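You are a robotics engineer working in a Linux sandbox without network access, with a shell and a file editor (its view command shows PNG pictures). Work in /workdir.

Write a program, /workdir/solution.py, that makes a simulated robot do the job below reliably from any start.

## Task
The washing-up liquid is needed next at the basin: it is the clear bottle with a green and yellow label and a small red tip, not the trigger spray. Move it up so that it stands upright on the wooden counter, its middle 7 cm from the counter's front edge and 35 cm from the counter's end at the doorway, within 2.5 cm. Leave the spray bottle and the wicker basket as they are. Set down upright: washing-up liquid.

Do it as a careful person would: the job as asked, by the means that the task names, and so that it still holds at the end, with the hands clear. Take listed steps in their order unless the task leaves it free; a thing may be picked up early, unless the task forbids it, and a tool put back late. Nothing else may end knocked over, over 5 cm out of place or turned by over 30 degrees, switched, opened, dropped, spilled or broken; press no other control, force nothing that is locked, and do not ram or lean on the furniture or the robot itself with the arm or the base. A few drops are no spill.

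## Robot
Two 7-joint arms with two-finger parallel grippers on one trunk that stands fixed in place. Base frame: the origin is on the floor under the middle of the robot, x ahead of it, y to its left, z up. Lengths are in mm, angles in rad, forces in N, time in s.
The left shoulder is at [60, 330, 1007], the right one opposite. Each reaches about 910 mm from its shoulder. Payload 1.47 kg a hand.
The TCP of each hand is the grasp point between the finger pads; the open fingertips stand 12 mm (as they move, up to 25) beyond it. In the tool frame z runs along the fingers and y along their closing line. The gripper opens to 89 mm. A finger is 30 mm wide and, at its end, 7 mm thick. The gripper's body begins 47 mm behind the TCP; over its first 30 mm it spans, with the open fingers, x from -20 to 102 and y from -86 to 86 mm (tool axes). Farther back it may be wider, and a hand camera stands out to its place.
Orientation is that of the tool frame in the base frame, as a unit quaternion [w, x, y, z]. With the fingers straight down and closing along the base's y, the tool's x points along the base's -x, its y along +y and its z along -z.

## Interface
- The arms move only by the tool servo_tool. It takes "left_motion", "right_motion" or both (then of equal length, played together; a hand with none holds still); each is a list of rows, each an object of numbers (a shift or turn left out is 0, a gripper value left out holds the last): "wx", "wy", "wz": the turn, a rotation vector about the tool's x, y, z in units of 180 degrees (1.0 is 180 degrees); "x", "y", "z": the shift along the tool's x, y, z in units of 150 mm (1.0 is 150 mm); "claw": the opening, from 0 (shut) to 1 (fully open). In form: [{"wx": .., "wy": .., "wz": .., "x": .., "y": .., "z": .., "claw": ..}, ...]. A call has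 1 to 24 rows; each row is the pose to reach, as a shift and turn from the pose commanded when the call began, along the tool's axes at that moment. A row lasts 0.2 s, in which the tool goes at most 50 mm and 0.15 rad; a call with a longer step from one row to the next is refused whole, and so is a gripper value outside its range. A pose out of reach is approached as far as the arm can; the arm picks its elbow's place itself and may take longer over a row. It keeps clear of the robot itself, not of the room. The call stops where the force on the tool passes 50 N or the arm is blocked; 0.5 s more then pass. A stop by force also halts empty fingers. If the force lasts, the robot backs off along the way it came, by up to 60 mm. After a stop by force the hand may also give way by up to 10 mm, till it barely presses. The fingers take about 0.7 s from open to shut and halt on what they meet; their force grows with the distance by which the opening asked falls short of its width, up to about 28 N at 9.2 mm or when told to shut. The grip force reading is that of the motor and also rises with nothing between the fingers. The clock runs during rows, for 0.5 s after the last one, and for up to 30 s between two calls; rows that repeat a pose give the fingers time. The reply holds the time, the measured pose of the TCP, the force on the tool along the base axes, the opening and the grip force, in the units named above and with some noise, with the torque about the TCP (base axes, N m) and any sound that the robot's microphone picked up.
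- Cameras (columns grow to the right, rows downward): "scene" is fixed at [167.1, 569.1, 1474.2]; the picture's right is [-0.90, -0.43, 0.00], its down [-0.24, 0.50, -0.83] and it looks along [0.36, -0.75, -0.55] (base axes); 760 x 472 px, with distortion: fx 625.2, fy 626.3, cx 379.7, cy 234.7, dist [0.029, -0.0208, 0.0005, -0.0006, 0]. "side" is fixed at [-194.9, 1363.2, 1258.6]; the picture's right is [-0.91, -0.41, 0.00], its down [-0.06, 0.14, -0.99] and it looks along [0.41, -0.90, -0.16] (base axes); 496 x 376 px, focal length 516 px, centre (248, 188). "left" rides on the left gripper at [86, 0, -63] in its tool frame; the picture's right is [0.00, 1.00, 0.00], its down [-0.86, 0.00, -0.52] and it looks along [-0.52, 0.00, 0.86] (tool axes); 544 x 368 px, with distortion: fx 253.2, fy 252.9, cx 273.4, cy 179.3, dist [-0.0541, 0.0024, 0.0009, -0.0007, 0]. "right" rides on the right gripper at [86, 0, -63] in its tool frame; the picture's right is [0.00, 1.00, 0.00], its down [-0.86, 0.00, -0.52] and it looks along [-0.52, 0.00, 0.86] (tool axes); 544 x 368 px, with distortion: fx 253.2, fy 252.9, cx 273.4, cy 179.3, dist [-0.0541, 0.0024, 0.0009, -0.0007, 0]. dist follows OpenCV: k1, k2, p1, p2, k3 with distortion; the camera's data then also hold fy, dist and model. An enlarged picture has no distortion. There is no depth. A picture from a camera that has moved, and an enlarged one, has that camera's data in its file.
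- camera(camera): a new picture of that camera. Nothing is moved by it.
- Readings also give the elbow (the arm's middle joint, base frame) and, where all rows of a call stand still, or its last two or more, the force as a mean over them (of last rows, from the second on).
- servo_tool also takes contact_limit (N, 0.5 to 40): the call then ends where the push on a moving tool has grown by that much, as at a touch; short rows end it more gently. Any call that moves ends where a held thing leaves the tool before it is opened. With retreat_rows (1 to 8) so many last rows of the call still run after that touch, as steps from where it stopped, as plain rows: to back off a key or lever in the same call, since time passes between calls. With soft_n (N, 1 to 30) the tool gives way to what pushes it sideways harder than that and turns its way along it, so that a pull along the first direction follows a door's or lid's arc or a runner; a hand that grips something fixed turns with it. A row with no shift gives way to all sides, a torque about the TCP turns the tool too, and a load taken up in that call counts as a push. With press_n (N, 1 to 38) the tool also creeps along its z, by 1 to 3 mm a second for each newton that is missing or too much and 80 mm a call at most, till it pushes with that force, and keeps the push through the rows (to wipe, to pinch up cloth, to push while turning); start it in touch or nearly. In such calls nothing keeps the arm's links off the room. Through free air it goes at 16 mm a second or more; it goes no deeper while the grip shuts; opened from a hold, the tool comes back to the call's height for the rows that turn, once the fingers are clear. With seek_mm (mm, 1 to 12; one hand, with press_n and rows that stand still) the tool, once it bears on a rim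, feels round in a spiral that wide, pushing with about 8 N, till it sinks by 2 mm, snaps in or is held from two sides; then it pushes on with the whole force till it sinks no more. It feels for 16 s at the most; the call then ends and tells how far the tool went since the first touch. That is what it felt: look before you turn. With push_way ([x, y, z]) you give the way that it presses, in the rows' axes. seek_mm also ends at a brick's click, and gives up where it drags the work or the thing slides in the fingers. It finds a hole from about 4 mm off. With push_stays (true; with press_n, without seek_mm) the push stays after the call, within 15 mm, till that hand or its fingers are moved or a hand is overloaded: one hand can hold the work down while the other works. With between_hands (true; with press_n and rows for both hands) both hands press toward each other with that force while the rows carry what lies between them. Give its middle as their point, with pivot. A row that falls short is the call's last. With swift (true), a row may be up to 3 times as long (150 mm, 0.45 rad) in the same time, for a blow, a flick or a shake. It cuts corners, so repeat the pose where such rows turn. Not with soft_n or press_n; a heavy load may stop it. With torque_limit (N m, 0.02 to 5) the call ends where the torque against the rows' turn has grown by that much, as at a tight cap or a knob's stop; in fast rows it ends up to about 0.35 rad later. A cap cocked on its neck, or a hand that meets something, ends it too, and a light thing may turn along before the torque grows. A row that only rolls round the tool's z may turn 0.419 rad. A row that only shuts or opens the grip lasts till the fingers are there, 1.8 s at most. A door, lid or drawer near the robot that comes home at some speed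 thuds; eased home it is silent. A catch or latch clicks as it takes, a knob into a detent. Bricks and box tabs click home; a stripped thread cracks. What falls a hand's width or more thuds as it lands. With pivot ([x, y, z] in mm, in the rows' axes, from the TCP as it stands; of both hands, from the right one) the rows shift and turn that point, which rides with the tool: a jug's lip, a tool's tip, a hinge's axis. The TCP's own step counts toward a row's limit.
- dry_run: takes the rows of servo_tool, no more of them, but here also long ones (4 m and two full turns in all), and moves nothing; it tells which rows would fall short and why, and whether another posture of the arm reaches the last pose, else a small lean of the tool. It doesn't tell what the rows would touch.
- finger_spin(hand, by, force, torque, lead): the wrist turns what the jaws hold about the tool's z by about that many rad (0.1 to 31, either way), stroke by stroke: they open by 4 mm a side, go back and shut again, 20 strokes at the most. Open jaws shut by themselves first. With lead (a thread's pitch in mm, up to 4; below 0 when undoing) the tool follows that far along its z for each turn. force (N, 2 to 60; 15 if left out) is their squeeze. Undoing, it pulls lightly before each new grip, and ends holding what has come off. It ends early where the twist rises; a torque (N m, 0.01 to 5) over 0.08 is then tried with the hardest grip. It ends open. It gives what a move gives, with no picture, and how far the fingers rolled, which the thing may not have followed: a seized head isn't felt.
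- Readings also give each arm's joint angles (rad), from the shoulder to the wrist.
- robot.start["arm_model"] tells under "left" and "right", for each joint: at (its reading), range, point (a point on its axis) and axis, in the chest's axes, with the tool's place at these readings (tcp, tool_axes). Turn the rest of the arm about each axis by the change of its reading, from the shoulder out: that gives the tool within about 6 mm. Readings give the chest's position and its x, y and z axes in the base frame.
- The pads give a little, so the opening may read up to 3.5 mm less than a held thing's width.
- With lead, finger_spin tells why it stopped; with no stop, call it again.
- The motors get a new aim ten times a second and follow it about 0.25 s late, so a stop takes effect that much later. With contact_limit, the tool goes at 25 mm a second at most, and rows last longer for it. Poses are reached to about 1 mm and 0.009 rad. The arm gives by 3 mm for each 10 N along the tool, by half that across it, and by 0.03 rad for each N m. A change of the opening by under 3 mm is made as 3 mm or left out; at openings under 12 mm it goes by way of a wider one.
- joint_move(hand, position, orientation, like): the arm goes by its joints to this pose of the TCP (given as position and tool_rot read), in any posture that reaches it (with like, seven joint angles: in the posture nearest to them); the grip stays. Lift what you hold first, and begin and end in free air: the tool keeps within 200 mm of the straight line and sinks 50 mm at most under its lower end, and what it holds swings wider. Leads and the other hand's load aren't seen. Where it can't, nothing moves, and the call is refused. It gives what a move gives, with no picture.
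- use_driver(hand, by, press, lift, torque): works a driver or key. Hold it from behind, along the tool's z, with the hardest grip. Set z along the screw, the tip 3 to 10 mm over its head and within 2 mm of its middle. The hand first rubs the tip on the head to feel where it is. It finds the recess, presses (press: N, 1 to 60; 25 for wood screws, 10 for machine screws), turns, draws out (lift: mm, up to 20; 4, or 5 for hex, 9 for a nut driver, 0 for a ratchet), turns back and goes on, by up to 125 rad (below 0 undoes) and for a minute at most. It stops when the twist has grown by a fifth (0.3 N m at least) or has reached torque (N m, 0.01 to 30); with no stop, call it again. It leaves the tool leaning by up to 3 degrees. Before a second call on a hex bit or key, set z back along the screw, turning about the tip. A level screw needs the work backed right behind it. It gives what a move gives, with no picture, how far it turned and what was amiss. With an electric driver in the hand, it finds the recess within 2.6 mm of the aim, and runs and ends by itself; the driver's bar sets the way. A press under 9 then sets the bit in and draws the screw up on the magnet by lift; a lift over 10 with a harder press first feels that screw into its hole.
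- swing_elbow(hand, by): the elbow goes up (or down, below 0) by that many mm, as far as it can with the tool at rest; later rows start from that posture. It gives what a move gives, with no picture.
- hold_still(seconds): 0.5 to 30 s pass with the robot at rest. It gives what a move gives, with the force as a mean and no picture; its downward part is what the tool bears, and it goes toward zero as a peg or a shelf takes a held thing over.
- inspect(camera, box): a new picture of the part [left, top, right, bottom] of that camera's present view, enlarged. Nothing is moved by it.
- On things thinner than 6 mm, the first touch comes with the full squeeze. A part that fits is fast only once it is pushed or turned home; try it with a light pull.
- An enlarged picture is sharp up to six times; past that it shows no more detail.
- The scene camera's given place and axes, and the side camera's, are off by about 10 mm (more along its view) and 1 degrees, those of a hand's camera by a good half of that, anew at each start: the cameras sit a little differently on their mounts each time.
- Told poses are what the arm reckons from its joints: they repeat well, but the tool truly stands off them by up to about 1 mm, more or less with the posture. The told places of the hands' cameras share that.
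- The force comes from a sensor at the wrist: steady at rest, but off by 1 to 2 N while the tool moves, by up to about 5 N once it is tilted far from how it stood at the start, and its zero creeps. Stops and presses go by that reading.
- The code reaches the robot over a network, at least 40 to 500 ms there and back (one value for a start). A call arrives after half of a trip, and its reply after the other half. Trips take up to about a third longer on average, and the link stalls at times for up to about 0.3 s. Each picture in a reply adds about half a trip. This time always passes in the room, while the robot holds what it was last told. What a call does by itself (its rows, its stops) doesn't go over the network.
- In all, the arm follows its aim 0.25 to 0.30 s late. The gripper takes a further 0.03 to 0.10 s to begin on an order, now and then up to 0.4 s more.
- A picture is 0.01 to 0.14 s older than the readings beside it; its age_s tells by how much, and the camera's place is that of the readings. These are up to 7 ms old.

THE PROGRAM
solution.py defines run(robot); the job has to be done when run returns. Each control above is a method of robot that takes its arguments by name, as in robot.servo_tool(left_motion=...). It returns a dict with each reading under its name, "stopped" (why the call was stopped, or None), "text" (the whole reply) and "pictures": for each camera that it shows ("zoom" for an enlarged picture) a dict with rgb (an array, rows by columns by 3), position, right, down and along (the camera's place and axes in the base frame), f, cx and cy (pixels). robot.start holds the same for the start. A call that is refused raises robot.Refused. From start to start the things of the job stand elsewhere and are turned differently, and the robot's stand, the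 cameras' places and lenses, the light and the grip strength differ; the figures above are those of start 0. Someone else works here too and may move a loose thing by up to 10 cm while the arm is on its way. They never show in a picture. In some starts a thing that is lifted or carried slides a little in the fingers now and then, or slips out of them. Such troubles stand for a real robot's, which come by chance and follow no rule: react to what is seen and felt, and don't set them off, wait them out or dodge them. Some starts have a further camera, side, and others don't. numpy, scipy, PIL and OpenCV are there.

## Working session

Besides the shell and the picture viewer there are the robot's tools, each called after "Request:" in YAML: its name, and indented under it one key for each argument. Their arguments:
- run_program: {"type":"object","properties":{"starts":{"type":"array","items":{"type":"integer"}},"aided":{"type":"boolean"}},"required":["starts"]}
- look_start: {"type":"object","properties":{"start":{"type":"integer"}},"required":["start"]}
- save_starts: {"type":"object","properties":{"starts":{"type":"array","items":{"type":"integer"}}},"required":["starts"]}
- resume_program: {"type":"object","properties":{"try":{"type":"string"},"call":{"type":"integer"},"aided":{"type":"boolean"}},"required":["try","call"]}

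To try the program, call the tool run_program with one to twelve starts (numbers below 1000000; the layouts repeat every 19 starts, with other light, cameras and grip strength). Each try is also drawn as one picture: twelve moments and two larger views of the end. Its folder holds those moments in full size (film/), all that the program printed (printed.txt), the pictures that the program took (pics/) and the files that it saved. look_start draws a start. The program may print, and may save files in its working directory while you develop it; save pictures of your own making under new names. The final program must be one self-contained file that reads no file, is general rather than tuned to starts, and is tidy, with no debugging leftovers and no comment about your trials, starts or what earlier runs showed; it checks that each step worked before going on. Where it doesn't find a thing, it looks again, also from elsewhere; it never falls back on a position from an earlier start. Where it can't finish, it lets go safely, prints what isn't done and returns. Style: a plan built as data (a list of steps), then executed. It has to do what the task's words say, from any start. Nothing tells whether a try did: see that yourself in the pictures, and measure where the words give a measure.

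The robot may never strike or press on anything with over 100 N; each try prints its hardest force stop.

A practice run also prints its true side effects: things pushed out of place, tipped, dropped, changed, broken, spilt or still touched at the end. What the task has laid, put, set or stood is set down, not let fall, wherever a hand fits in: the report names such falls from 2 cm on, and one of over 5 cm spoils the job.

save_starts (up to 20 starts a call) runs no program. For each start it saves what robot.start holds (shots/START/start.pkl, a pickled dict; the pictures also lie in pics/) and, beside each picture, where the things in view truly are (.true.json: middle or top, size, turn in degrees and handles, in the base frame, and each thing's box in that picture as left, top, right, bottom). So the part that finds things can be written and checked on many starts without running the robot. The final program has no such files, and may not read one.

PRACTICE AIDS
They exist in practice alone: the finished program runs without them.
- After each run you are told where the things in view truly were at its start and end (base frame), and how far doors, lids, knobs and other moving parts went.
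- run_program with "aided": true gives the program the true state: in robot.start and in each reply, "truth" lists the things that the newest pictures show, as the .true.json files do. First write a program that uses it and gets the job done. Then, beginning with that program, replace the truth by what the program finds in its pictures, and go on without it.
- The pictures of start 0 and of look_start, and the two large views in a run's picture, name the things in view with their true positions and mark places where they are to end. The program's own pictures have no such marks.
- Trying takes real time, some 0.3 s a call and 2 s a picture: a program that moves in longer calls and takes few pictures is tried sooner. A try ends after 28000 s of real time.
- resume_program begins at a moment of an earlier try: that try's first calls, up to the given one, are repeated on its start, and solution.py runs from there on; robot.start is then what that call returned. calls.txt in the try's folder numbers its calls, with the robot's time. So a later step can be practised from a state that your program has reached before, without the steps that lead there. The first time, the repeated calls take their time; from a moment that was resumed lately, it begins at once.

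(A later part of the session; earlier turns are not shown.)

Request:
run_program:
  starts: [209,210,211,212,213,214,215,216,217,218,219,220]

```text
start 209: the program ran to its end; ended at 55 s after 54 calls; force stops 0; side effects: none; picture: runs/017_start209/film.png
truly, at the start (base frame, mm): washing-up liquid bottle middle [614.0, -46.0, 944.0], turned 84.0 degrees; vanity top top [630.0, 50.0, 848.0], turned 180.0 degrees; thin toilet roll middle [567.0, 124.0, 908.0], turned -130.0 degrees; washing-up liquid cap middle [614.0, -46.0, 1047.0], turned 84.0 degrees; lined wicker basket middle [607.0, 124.0, 948.0], turned 180.0 degrees; purple toilet roll pack middle [607.0, 121.0, 928.0]; thin toilet roll middle [647.0, 124.0, 908.0], turned 180.0 degrees; hot tap knob middle [726.0, -383.0, 1096.0], turned to 0.0 degrees (shut 0.0, open 90.0); red spray trigger middle [753.0, -110.0, 1068.0], turned to -0.0 degrees (shut 0.0, open 22.0); hand soap pump middle [703.0, -478.0, 1039.0], slid to -0.0 (shut 0.0, open 12.0); glass cleaner spray middle [713.0, -110.0, 978.0], turned 180.0 degrees; heater cord middle [204.0, -498.0, 1340.0]; hand soap bottle middle [708.0, -485.0, 963.0], turned -149.0 degrees
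truly, at the end (base frame, mm): washing-up liquid bottle middle [546.0, -79.0, 944.0], turned 83.0 degrees; vanity top top [630.0, 50.0, 848.0], turned 180.0 degrees; washing-up liquid cap middle [546.0, -79.0, 1047.0], turned 83.0 degrees; lined wicker basket middle [607.0, 124.0, 948.0], turned 180.0 degrees; purple toilet roll pack middle [607.0, 121.0, 928.0]; thin toilet roll middle [567.0, 124.0, 908.0], turned -130.0 degrees; thin toilet roll middle [647.0, 124.0, 908.0], turned 180.0 degrees; red spray trigger middle [753.0, -110.0, 1068.0], turned to -0.0 degrees (shut 0.0, open 22.0); glass cleaner spray middle [713.0, -110.0, 978.0], turned 180.0 degrees
truly, parts that move: hot tap knob turns from 0 (shut) to 90 (open) degrees: 0 at the start, 0 to 0 on the way, 0 at the end; red spray trigger turns from 0 (shut) to 22 (open) degrees: -0 at the start, -0 to -0 on the way, -0 at the end; hand soap pump slides from 0 (shut) to 12 (open) mm: -0 at the start, -0 to -0 on the way, -0 at the end
The washing-up liquid stands at its place.

start 210: the program ran to its end; ended at 67 s after 60 calls; force stops 0; side effects: none; picture: runs/017_start210/film.png
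truly, at the start (base frame, mm): washing-up liquid bottle middle [648.0, -26.0, 944.0], turned -116.0 degrees; vanity top top [630.0, 50.0, 848.0], turned 180.0 degrees; thin toilet roll middle [567.0, 124.0, 908.0], turned -130.0 degrees; lined wicker basket middle [607.0, 124.0, 948.0], turned 180.0 degrees; purple toilet roll pack middle [607.0, 121.0, 928.0]; washing-up liquid cap middle [648.0, -26.0, 1047.0], turned -116.0 degrees; thin toilet roll middle [647.0, 124.0, 908.0], turned 180.0 degrees; heater cord middle [204.0, -498.0, 1340.0]; hot tap knob middle [726.0, -383.0, 1096.0], turned to 0.0 degrees (shut 0.0, open 90.0); red spray trigger middle [753.0, -110.0, 1068.0], turned to -0.0 degrees (shut 0.0, open 22.0); blue tap lever middle [749.0, -354.0, 1248.0], turned to 0.0 degrees (shut 0.0, open 90.0)
truly, at the end (base frame, mm): washing-up liquid bottle middle [547.0, -80.0, 944.0], turned -116.0 degrees; washing-up liquid cap middle [547.0, -80.0, 1047.0], turned -116.0 degrees; lined wicker basket middle [607.0, 124.0, 948.0], turned 180.0 degrees; purple toilet roll pack middle [607.0, 121.0, 928.0]; thin toilet roll middle [567.0, 124.0, 908.0], turned -130.0 degrees; thin toilet roll middle [647.0, 124.0, 908.0], turned 180.0 degrees; red spray trigger middle [753.0, -110.0, 1068.0], turned to -0.0 degrees (shut 0.0, open 22.0); glass cleaner spray middle [713.0, -110.0, 978.0], turned 180.0 degrees
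truly, parts that move: hot tap knob turns from 0 (shut) to 90 (open) degrees: 0 at the start, 0 to 0 on the way, 0 at the end; red spray trigger turns from 0 (shut) to 22 (open) degrees: -0 at the start, -0 to -0 on the way, -0 at the end; blue tap lever turns from 0 (shut) to 90 (open) degrees: 0 at the start, 0 to 0 on the way, 0 at the end; hand soap pump slides from 0 (shut) to 12 (open) mm: -0 at the start, -0 to -0 on the way, -0 at the end
The washing-up liquid stands at its place.

start 211: the program ran to its end; ended at 119 s after 97 calls; force stops 0; side effects: none; picture: runs/017_start211/film.png
truly, at the start (base frame, mm): washing-up liquid bottle middle [755.0, -131.0, 944.0], turned -145.0 degrees; vanity top top [630.0, -50.0, 848.0], turned 180.0 degrees; thin toilet roll middle [567.0, 24.0, 908.0], turned -130.0 degrees; red spray trigger middle [753.0, -210.0, 1068.0], turned to -0.0 degrees (shut 0.0, open 22.0); lined wicker basket middle [607.0, 24.0, 948.0], turned 180.0 degrees; purple toilet roll pack middle [607.0, 21.0, 928.0]; glass cleaner spray middle [713.0, -210.0, 978.0], turned 180.0 degrees; washing-up liquid cap middle [755.0, -131.0, 1047.0], turned -145.0 degrees; hot tap knob middle [726.0, -483.0, 1096.0], turned to 0.0 degrees (shut 0.0, open 90.0); thin toilet roll middle [647.0, 24.0, 908.0], turned 180.0 degrees
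truly, at the end (base frame, mm): washing-up liquid bottle middle [547.0, -176.0, 944.0], turned -144.0 degrees; vanity top top [630.0, -50.0, 848.0], turned 180.0 degrees; washing-up liquid cap middle [547.0, -176.0, 1047.0], turned -144.0 degrees; dark teal towel middle [394.0, 592.0, 1288.0], its own corners [[511.0, 566.0, 894.0], [287.0, 621.0, 885.0], [262.0, 591.0, 1284.0], [493.0, 542.0, 1274.0]], 7% lying open; lined wicker basket middle [607.0, 24.0, 948.0], turned 180.0 degrees; purple toilet roll pack middle [607.0, 21.0, 928.0]; thin toilet roll middle [567.0, 24.0, 908.0], turned -130.0 degrees; thin toilet roll middle [647.0, 24.0, 908.0], turned 180.0 degrees; red spray trigger middle [753.0, -210.0, 1068.0], turned to -0.0 degrees (shut 0.0, open 22.0); glass cleaner spray middle [713.0, -210.0, 978.0], turned 180.0 degrees
truly, parts that move: red spray trigger turns from 0 (shut) to 22 (open) degrees: -0 at the start, -0 to -0 on the way, -0 at the end; hot tap knob turns from 0 (shut) to 90 (open) degrees: 0 at the start, 0 to 0 on the way, 0 at the end; hand soap pump slides from 0 (shut) to 12 (open) mm: -0 at the start, -0 to -0 on the way, -0 at the end
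Could not carry it to its place: the bottle's weight has left the hand
The washing-up liquid stands at its place.

start 212: the program ran to its end; ended at 59 s after 59 calls; force stops 0; side effects: none; picture: runs/017_start212/film.png
truly, at the start (base frame, mm): washing-up liquid bottle middle [637.0, -133.0, 944.0], turned 165.0 degrees; vanity top top [630.0, -50.0, 848.0], turned 180.0 degrees; washing-up liquid cap middle [637.0, -133.0, 1047.0], turned 165.0 degrees; lined wicker basket middle [607.0, 24.0, 948.0], turned 180.0 degrees; thin toilet roll middle [567.0, 24.0, 908.0], turned -130.0 degrees; purple toilet roll pack middle [607.0, 21.0, 928.0]; hot tap knob middle [726.0, -483.0, 1096.0], turned to 0.0 degrees (shut 0.0, open 90.0); thin toilet roll middle [647.0, 24.0, 908.0], turned 180.0 degrees; glass cleaner spray middle [713.0, -210.0, 978.0], turned 180.0 degrees; heater cord middle [204.0, -598.0, 1340.0]; hand soap pump middle [703.0, -578.0, 1039.0], slid to -0.0 (shut 0.0, open 12.0)
truly, at the end (base frame, mm): washing-up liquid bottle middle [548.0, -180.0, 944.0], turned 165.0 degrees; washing-up liquid cap middle [548.0, -180.0, 1047.0], turned 165.0 degrees; dark teal towel middle [394.0, 592.0, 1288.0], its own corners [[511.0, 566.0, 894.0], [287.0, 621.0, 885.0], [262.0, 591.0, 1284.0], [493.0, 542.0, 1274.0]], 7% lying open; lined wicker basket middle [607.0, 24.0, 948.0], turned 180.0 degrees; purple toilet roll pack middle [607.0, 21.0, 928.0]; thin toilet roll middle [567.0, 24.0, 908.0], turned -130.0 degrees; thin toilet roll middle [647.0, 24.0, 908.0], turned 180.0 degrees; red spray trigger middle [753.0, -210.0, 1068.0], turned to -0.0 degrees (shut 0.0, open 22.0); glass cleaner spray middle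 [713.0, -210.0, 978.0], turned 180.0 degrees
truly, parts that move: hot tap knob turns from 0 (shut) to 90 (open) degrees: 0 at the start, 0 to 0 on the way, 0 at the end; hand soap pump slides from 0 (shut) to 12 (open) mm: -0 at the start, -0 to -0 on the way, -0 at the end; red spray trigger turns from 0 (shut) to 22 (open) degrees: -0 at the start, -0 to -0 on the way, -0 at the end
The washing-up liquid stands at its place.

start 213: the program ran to its end; ended at 73 s after 57 calls; force stops 0; side effects: none; picture: runs/017_start213/film.png
truly, at the start (base frame, mm): washing-up liquid bottle middle [641.0, -31.0, 944.0], turned 15.0 degrees; vanity top top [630.0, 50.0, 848.0], turned -180.0 degrees; thin toilet roll middle [567.0, 124.0, 908.0], turned -130.0 degrees; lined wicker basket middle [607.0, 124.0, 948.0], turned -180.0 degrees; purple toilet roll pack middle [607.0, 122.0, 928.0]; washing-up liquid cap middle [641.0, -31.0, 1047.0], turned 15.0 degrees; thin toilet roll middle [647.0, 124.0, 908.0], turned 180.0 degrees; hot tap knob middle [726.0, -383.0, 1096.0], turned to 0.0 degrees (shut 0.0, open 90.0); red spray trigger middle [753.0, -110.0, 1068.0], turned to -0.0 degrees (shut 0.0, open 22.0); hand soap pump middle [704.0, -478.0, 1039.0], slid to -0.0 (shut 0.0, open 12.0); heater cord middle [204.0, -498.0, 1340.0]; glass cleaner spray middle [714.0, -110.0, 978.0], turned -180.0 degrees; hand soap bottle middle [708.0, -485.0, 963.0], turned -149.0 degrees
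truly, at the end (base frame, mm): washing-up liquid bottle middle [547.0, -80.0, 944.0], turned 15.0 degrees; vanity top top [630.0, 50.0, 848.0], turned -180.0 degrees; washing-up liquid cap middle [547.0, -80.0, 1047.0], turned 15.0 degrees; lined wicker basket middle [607.0, 124.0, 948.0], turned -180.0 degrees; purple toilet roll pack middle [607.0, 122.0, 928.0]; thin toilet roll middle [567.0, 124.0, 908.0], turned -130.0 degrees; thin toilet roll middle [647.0, 124.0, 908.0], turned 180.0 degrees; red spray trigger middle [753.0, -110.0, 1068.0], turned to -0.0 degrees (shut 0.0, open 22.0); glass cleaner spray middle [714.0, -110.0, 978.0], turned -180.0 degrees
truly, parts that move: hot tap knob turns from 0 (shut) to 90 (open) degrees: 0 at the start, 0 to 0 on the way, 0 at the end; red spray trigger turns from 0 (shut) to 22 (open) degrees: -0 at the start, -0 to -0 on the way, -0 at the end; hand soap pump slides from 0 (shut) to 12 (open) mm: -0 at the start, -0 to -0 on the way, -0 at the end
The washing-up liquid stands at its place.

start 214: the program ran to its end; ended at 72 s after 57 calls; force stops 0; side effects: none; picture: runs/017_start214/film.png
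truly, at the start (base frame, mm): washing-up liquid bottle middle [638.0, -81.0, 944.0], turned 172.0 degrees; washing-up liquid cap middle [638.0, -81.0, 1047.0], turned 172.0 degrees; lined wicker basket middle [607.0, 74.0, 948.0], turned -180.0 degrees; purple toilet roll pack middle [607.0, 72.0, 928.0]; thin toilet roll middle [567.0, 74.0, 908.0], turned -130.0 degrees; thin toilet roll middle [647.0, 74.0, 908.0], turned 180.0 degrees; red spray trigger middle [753.0, -160.0, 1068.0], turned to -0.0 degrees (shut 0.0, open 22.0); heater cord middle [204.0, -548.0, 1340.0]; glass cleaner spray middle [714.0, -160.0, 978.0], turned -180.0 degrees
truly, at the end (base frame, mm): washing-up liquid bottle middle [548.0, -127.0, 944.0], turned 172.0 degrees; washing-up liquid cap middle [548.0, -127.0, 1047.0], turned 172.0 degrees; lined wicker basket middle [607.0, 74.0, 948.0], turned -180.0 degrees; purple toilet roll pack middle [607.0, 72.0, 928.0]; thin toilet roll middle [567.0, 74.0, 908.0], turned -130.0 degrees; thin toilet roll middle [647.0, 74.0, 908.0], turned 180.0 degrees; red spray trigger middle [753.0, -160.0, 1068.0], turned to -0.0 degrees (shut 0.0, open 22.0); glass cleaner spray middle [714.0, -160.0, 978.0], turned -180.0 degrees
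truly, parts that move: red spray trigger turns from 0 (shut) to 22 (open) degrees: -0 at the start, -0 to -0 on the way, -0 at the end; hot tap knob turns from 0 (shut) to 90 (open) degrees: 0 at the start, 0 to 0 on the way, 0 at the end
The washing-up liquid stands at its place.

start 215: the program ran to its end; ended at 75 s after 72 calls; force stops 0; side effects: none; picture: runs/017_start215/film.png
truly, at the start (base frame, mm): washing-up liquid bottle middle [734.0, -126.0, 944.0], turned 159.0 degrees; thin toilet roll middle [567.0, 24.0, 908.0], turned -130.0 degrees; lined wicker basket middle [607.0, 24.0, 948.0], turned 180.0 degrees; purple toilet roll pack middle [607.0, 21.0, 928.0]; red spray trigger middle [753.0, -210.0, 1068.0], turned to -0.0 degrees (shut 0.0, open 22.0); washing-up liquid cap middle [734.0, -126.0, 1047.0], turned 159.0 degrees; glass cleaner spray middle [713.0, -210.0, 978.0], turned 180.0 degrees; hot tap knob middle [726.0, -483.0, 1096.0], turned to 0.0 degrees (shut 0.0, open 90.0); thin toilet roll middle [647.0, 24.0, 908.0], turned 180.0 degrees; heater cord middle [204.0, -598.0, 1340.0]; blue tap lever middle [749.0, -454.0, 1248.0], turned to 0.0 degrees (shut 0.0, open 90.0)
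truly, at the end (base frame, mm): washing-up liquid bottle middle [547.0, -179.0, 944.0], turned 159.0 degrees; vanity top top [630.0, -50.0, 848.0], turned 180.0 degrees; washing-up liquid cap middle [547.0, -179.0, 1047.0], turned 159.0 degrees; dark teal towel middle [394.0, 592.0, 1288.0], its own corners [[511.0, 566.0, 894.0], [287.0, 621.0, 885.0], [262.0, 591.0, 1284.0], [493.0, 542.0, 1274.0]], 7% lying open; lined wicker basket middle [607.0, 24.0, 948.0], turned 180.0 degrees; purple toilet roll pack middle [607.0, 21.0, 928.0]; thin toilet roll middle [567.0, 24.0, 908.0], turned -130.0 degrees; thin toilet roll middle [647.0, 24.0, 908.0], turned 180.0 degrees; red spray trigger middle [753.0, -210.0, 1068.0], turned to -0.0 degrees (shut 0.0, open 22.0); glass cleaner spray middle [713.0, -210.0, 978.0], turned 180.0 degrees
truly, parts that move: red spray trigger turns from 0 (shut) to 22 (open) degrees: -0 at the start, -0 to -0 on the way, -0 at the end; hot tap knob turns from 0 (shut) to 90 (open) degrees: 0 at the start, 0 to 0 on the way, 0 at the end; blue tap lever turns from 0 (shut) to 90 (open) degrees: 0 at the start, 0 to 0 on the way, 0 at the end; hand soap pump slides from 0 (shut) to 12 (open) mm: -0 at the start, -0 to -0 on the way, -0 at the end
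The washing-up liquid stands at its place.

start 216: the program ran to its end; ended at 57 s after 54 calls; force stops 0; side effects: none; picture: runs/017_start216/film.png
truly, at the start (base frame, mm): washing-up liquid bottle middle [601.0, -75.0, 944.0], turned 22.0 degrees; vanity top top [630.0, 0.0, 848.0], turned 180.0 degrees; thin toilet roll middle [567.0, 74.0, 908.0], turned -130.0 degrees; lined wicker basket middle [607.0, 74.0, 948.0], turned 180.0 degrees; washing-up liquid cap middle [601.0, -75.0, 1047.0], turned 22.0 degrees; purple toilet roll pack middle [607.0, 71.0, 928.0]; thin toilet roll middle [647.0, 74.0, 908.0], turned 180.0 degrees; heater cord middle [204.0, -548.0, 1340.0]; red spray trigger middle [753.0, -160.0, 1068.0], turned to -0.0 degrees (shut 0.0, open 22.0); glass cleaner spray middle [713.0, -160.0, 978.0], turned 180.0 degrees
truly, at the end (base frame, mm): washing-up liquid bottle middle [549.0, -130.0, 944.0], turned 21.0 degrees; vanity top top [630.0, 0.0, 848.0], turned 180.0 degrees; washing-up liquid cap middle [549.0, -130.0, 1047.0], turned 21.0 degrees; lined wicker basket middle [607.0, 74.0, 948.0], turned 180.0 degrees; purple toilet roll pack middle [607.0, 71.0, 928.0]; thin toilet roll middle [567.0, 74.0, 908.0], turned -130.0 degrees; thin toilet roll middle [647.0, 74.0, 908.0], turned 180.0 degrees; red spray trigger middle [753.0, -160.0, 1068.0], turned to -0.0 degrees (shut 0.0, open 22.0); glass cleaner spray middle [713.0, -160.0, 978.0], turned 180.0 degrees
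truly, parts that move: red spray trigger turns from 0 (shut) to 22 (open) degrees: -0 at the start, -0 to -0 on the way, -0 at the end; hot tap knob turns from 0 (shut) to 90 (open) degrees: 0 at the start, 0 to 0 on the way, 0 at the end; hand soap pump slides from 0 (shut) to 12 (open) mm: -0 at the start, -0 to -0 on the way, -0 at the end
The washing-up liquid stands at its place.

start 217: the program ran to its end; ended at 70 s after 66 calls; force stops 0; side effects: none; picture: runs/017_start217/film.png
truly, at the start (base frame, mm): washing-up liquid bottle middle [710.0, -82.0, 944.0], turned 16.0 degrees; vanity top top [630.0, 0.0, 848.0], turned 180.0 degrees; lined wicker basket middle [607.0, 74.0, 948.0], turned 180.0 degrees; thin toilet roll middle [567.0, 74.0, 908.0], turned -130.0 degrees; purple toilet roll pack middle [607.0, 71.0, 928.0]; thin toilet roll middle [647.0, 74.0, 908.0], turned 180.0 degrees; washing-up liquid cap middle [710.0, -82.0, 1047.0], turned 16.0 degrees; heater cord middle [204.0, -548.0, 1340.0]; red spray trigger middle [753.0, -160.0, 1068.0], turned to -0.0 degrees (shut 0.0, open 22.0)
truly, at the end (base frame, mm): washing-up liquid bottle middle [546.0, -128.0, 944.0], turned 16.0 degrees; vanity top top [630.0, 0.0, 848.0], turned 180.0 degrees; washing-up liquid cap middle [546.0, -128.0, 1047.0], turned 16.0 degrees; lined wicker basket middle [607.0, 74.0, 948.0], turned 180.0 degrees; purple toilet roll pack middle [607.0, 71.0, 928.0]; thin toilet roll middle [567.0, 74.0, 908.0], turned -130.0 degrees; thin toilet roll middle [647.0, 74.0, 908.0], turned 180.0 degrees; red spray trigger middle [753.0, -160.0, 1068.0], turned to -0.0 degrees (shut 0.0, open 22.0); glass cleaner spray middle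 [713.0, -160.0, 978.0], turned 180.0 degrees
truly, parts that move: red spray trigger turns from 0 (shut) to 22 (open) degrees: -0 at the start, -0 to -0 on the way, -0 at the end; blue tap lever turns from 0 (shut) to 90 (open) degrees: 0 at the start, 0 to 0 on the way, 0 at the end; hot tap knob turns from 0 (shut) to 90 (open) degrees: 0 at the start, 0 to 0 on the way, 0 at the end; hand soap pump slides from 0 (shut) to 12 (open) mm: -0 at the start, -0 to -0 on the way, -0 at the end
The washing-up liquid stands at its place.

start 218: the program ran to its end; ended at 66 s after 66 calls; force stops 0; side effects: none; picture: runs/017_start218/film.png
truly, at the start (base frame, mm): washing-up liquid bottle middle [694.0, -117.0, 944.0], turned 164.0 degrees; vanity top top [630.0, -50.0, 848.0], turned 180.0 degrees; thin toilet roll middle [567.0, 24.0, 908.0], turned -130.0 degrees; lined wicker basket middle [607.0, 24.0, 948.0], turned 180.0 degrees; purple toilet roll pack middle [607.0, 21.0, 928.0]; thin toilet roll middle [647.0, 24.0, 908.0], turned 180.0 degrees; washing-up liquid cap middle [694.0, -117.0, 1047.0], turned 164.0 degrees; heater cord middle [204.0, -598.0, 1340.0]; red spray trigger middle [753.0, -210.0, 1068.0], turned to -0.0 degrees (shut 0.0, open 22.0)
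truly, at the end (base frame, mm): washing-up liquid bottle middle [547.0, -178.0, 944.0], turned 164.0 degrees; washing-up liquid cap middle [547.0, -178.0, 1047.0], turned 164.0 degrees; lined wicker basket middle [607.0, 24.0, 948.0], turned 180.0 degrees; purple toilet roll pack middle [607.0, 21.0, 928.0]; thin toilet roll middle [567.0, 24.0, 908.0], turned -130.0 degrees; thin toilet roll middle [647.0, 24.0, 908.0], turned 180.0 degrees; red spray trigger middle [753.0, -210.0, 1068.0], turned to -0.0 degrees (shut 0.0, open 22.0); glass cleaner spray middle [713.0, -210.0, 978.0], turned 180.0 degrees
truly, parts that move: red spray trigger turns from 0 (shut) to 22 (open) degrees: -0 at the start, -0 to -0 on the way, -0 at the end; hot tap knob turns from 0 (shut) to 90 (open) degrees: 0 at the start, 0 to 0 on the way, 0 at the end
The washing-up liquid stands at its place.

start 219: the program ran to its end; ended at 92 s after 60 calls; force stops 0; side effects: none; picture: runs/017_start219/film.png
truly, at the start (base frame, mm): washing-up liquid bottle middle [672.0, -77.0, 944.0], turned 37.0 degrees; vanity top top [630.0, 0.0, 848.0], turned 180.0 degrees; thin toilet roll middle [567.0, 74.0, 908.0], turned -130.0 degrees; lined wicker basket middle [607.0, 74.0, 948.0], turned 180.0 degrees; purple toilet roll pack middle [607.0, 71.0, 928.0]; thin toilet roll middle [647.0, 74.0, 908.0], turned 180.0 degrees; washing-up liquid cap middle [672.0, -77.0, 1047.0], turned 37.0 degrees; heater cord middle [204.0, -548.0, 1340.0]; red spray trigger middle [753.0, -160.0, 1068.0], turned to -0.0 degrees (shut 0.0, open 22.0); glass cleaner spray middle [713.0, -160.0, 978.0], turned 180.0 degrees
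truly, at the end (base frame, mm): washing-up liquid bottle middle [549.0, -127.0, 944.0], turned 37.0 degrees; vanity top top [630.0, 0.0, 848.0], turned 180.0 degrees; washing-up liquid cap middle [549.0, -127.0, 1047.0], turned 37.0 degrees; lined wicker basket middle [607.0, 74.0, 948.0], turned 180.0 degrees; purple toilet roll pack middle [607.0, 71.0, 928.0]; thin toilet roll middle [567.0, 74.0, 908.0], turned -130.0 degrees; dark teal towel middle [394.0, 642.0, 1288.0], its own corners [[511.0, 616.0, 894.0], [287.0, 671.0, 885.0], [262.0, 641.0, 1284.0], [493.0, 592.0, 1274.0]], 7% lying open; thin toilet roll middle [647.0, 74.0, 908.0], turned 180.0 degrees; red spray trigger middle [753.0, -160.0, 1068.0], turned to -0.0 degrees (shut 0.0, open 22.0); glass cleaner spray middle [713.0, -160.0, 978.0], turned 180.0 degrees
truly, parts that move: red spray trigger turns from 0 (shut) to 22 (open) degrees: -0 at the start, -0 to -0 on the way, -0 at the end; blue tap lever turns from 0 (shut) to 90 (open) degrees: 0 at the start, 0 to 0 on the way, 0 at the end; hot tap knob turns from 0 (shut) to 90 (open) degrees: 0 at the start, 0 to 0 on the way, 0 at the end; hand soap pump slides from 0 (shut) to 12 (open) mm: -0 at the start, -0 to -0 on the way, -0 at the end
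The washing-up liquid stands at its place.

start 220: the program ran to its end; ended at 63 s after 63 calls; force stops 0; side effects: none; picture: runs/017_start220/film.png
truly, at the start (base frame, mm): washing-up liquid bottle middle [699.0, -144.0, 944.0], turned 178.0 degrees; vanity top top [630.0, -50.0, 848.0], turned 180.0 degrees; lined wicker basket middle [607.0, 24.0, 948.0], turned 180.0 degrees; thin toilet roll middle [567.0, 24.0, 908.0], turned -130.0 degrees; purple toilet roll pack middle [607.0, 21.0, 928.0]; thin toilet roll middle [647.0, 24.0, 908.0], turned 180.0 degrees; washing-up liquid cap middle [699.0, -144.0, 1047.0], turned 178.0 degrees; heater cord middle [204.0, -598.0, 1340.0]; red spray trigger middle [753.0, -210.0, 1068.0], turned to -0.0 degrees (shut 0.0, open 22.0)
truly, at the end (base frame, mm): washing-up liquid bottle middle [551.0, -176.0, 944.0], turned 178.0 degrees; vanity top top [630.0, -50.0, 848.0], turned 180.0 degrees; washing-up liquid cap middle [551.0, -176.0, 1047.0], turned 178.0 degrees; lined wicker basket middle [607.0, 24.0, 948.0], turned 180.0 degrees; purple toilet roll pack middle [607.0, 21.0, 928.0]; thin toilet roll middle [567.0, 24.0, 908.0], turned -130.0 degrees; thin toilet roll middle [647.0, 24.0, 908.0], turned 180.0 degrees; red spray trigger middle [753.0, -210.0, 1068.0], turned to -0.0 degrees (shut 0.0, open 22.0); glass cleaner spray middle [713.0, -210.0, 978.0], turned 180.0 degrees
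truly, parts that move: red spray trigger turns from 0 (shut) to 22 (open) degrees: -0 at the start, -0 to -0 on the way, -0 at the end; blue tap lever turns from 0 (shut) to 90 (open) degrees: 0 at the start, 0 to 0 on the way, 0 at the end; hot tap knob turns from 0 (shut) to 90 (open) degrees: 0 at the start, 0 to 0 on the way, 0 at the end; hand soap pump slides from 0 (shut) to 12 (open) mm: -0 at the start, -0 to -0 on the way, -0 at the end
The washing-up liquid stands at its place.
```

View /workdir/runs/017_start211/film.png

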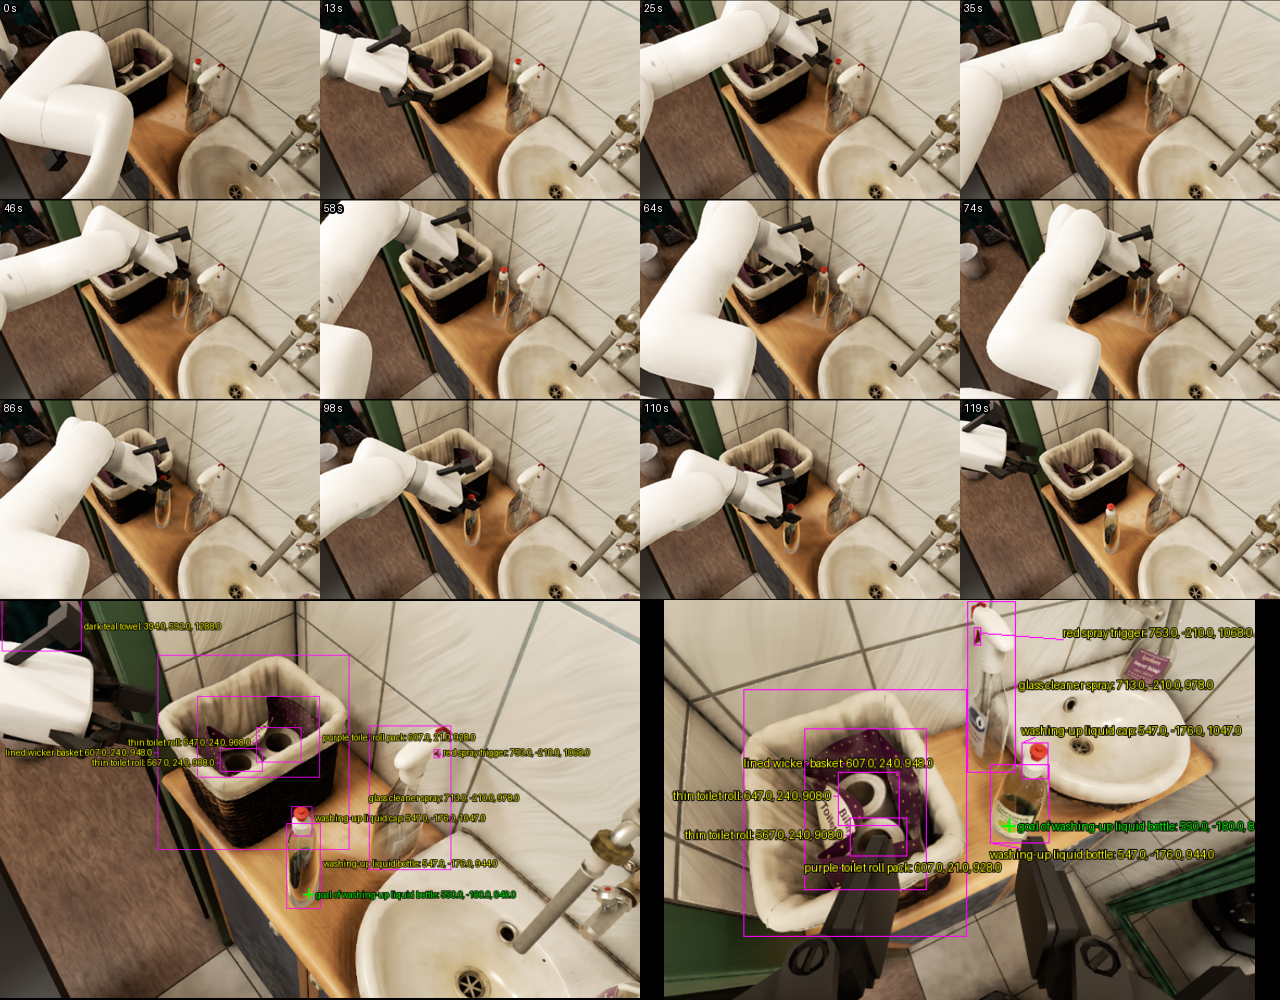

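```bash
cd /workdir && ls runs/017_start211; sed -n 24,70p runs/017_start211/calls.txt | cut -c1-150
```

```text
calls.txt
film
film.png
pics
printed.txt
solution.py
24 30.0 s camera
25 32.1 s servo_tool
26 32.3 s camera
27 33.9 s servo_tool
28 35.2 s hold_still
29 35.5 s camera
30 37.2 s servo_tool
31 38.5 s hold_still
32 38.8 s camera
33 40.3 s servo_tool
34 41.6 s hold_still
35 41.8 s camera
36 43.4 s servo_tool
37 44.7 s hold_still
38 46.1 s hold_still
39 49.1 s servo_tool
40 51.3 s servo_tool
41 53.4 s servo_tool
42 53.6 s camera
43 55.4 s servo_tool
44 55.6 s camera
45 58.1 s servo_tool
46 58.4 s camera
47 60.6 s servo_tool
48 60.9 s camera
49 62.2 s servo_tool
50 62.5 s camera
51 63.7 s servo_tool
52 64.0 s camera
53 67.7 s servo_tool
54 68.9 s hold_still
55 69.2 s camera
56 71.3 s servo_tool
57 71.6 s camera
58 73.2 s servo_tool
59 74.4 s hold_still
60 74.7 s camera
61 76.5 s servo_tool
62 77.8 s hold_still
63 78.1 s camera
64 79.6 s servo_tool
65 80.9 s hold_still
66 81.2 s camera
67 82.7 s servo_tool
68 84.0 s hold_still
69 84.2 s camera
70 85.8 s servo_tool
```

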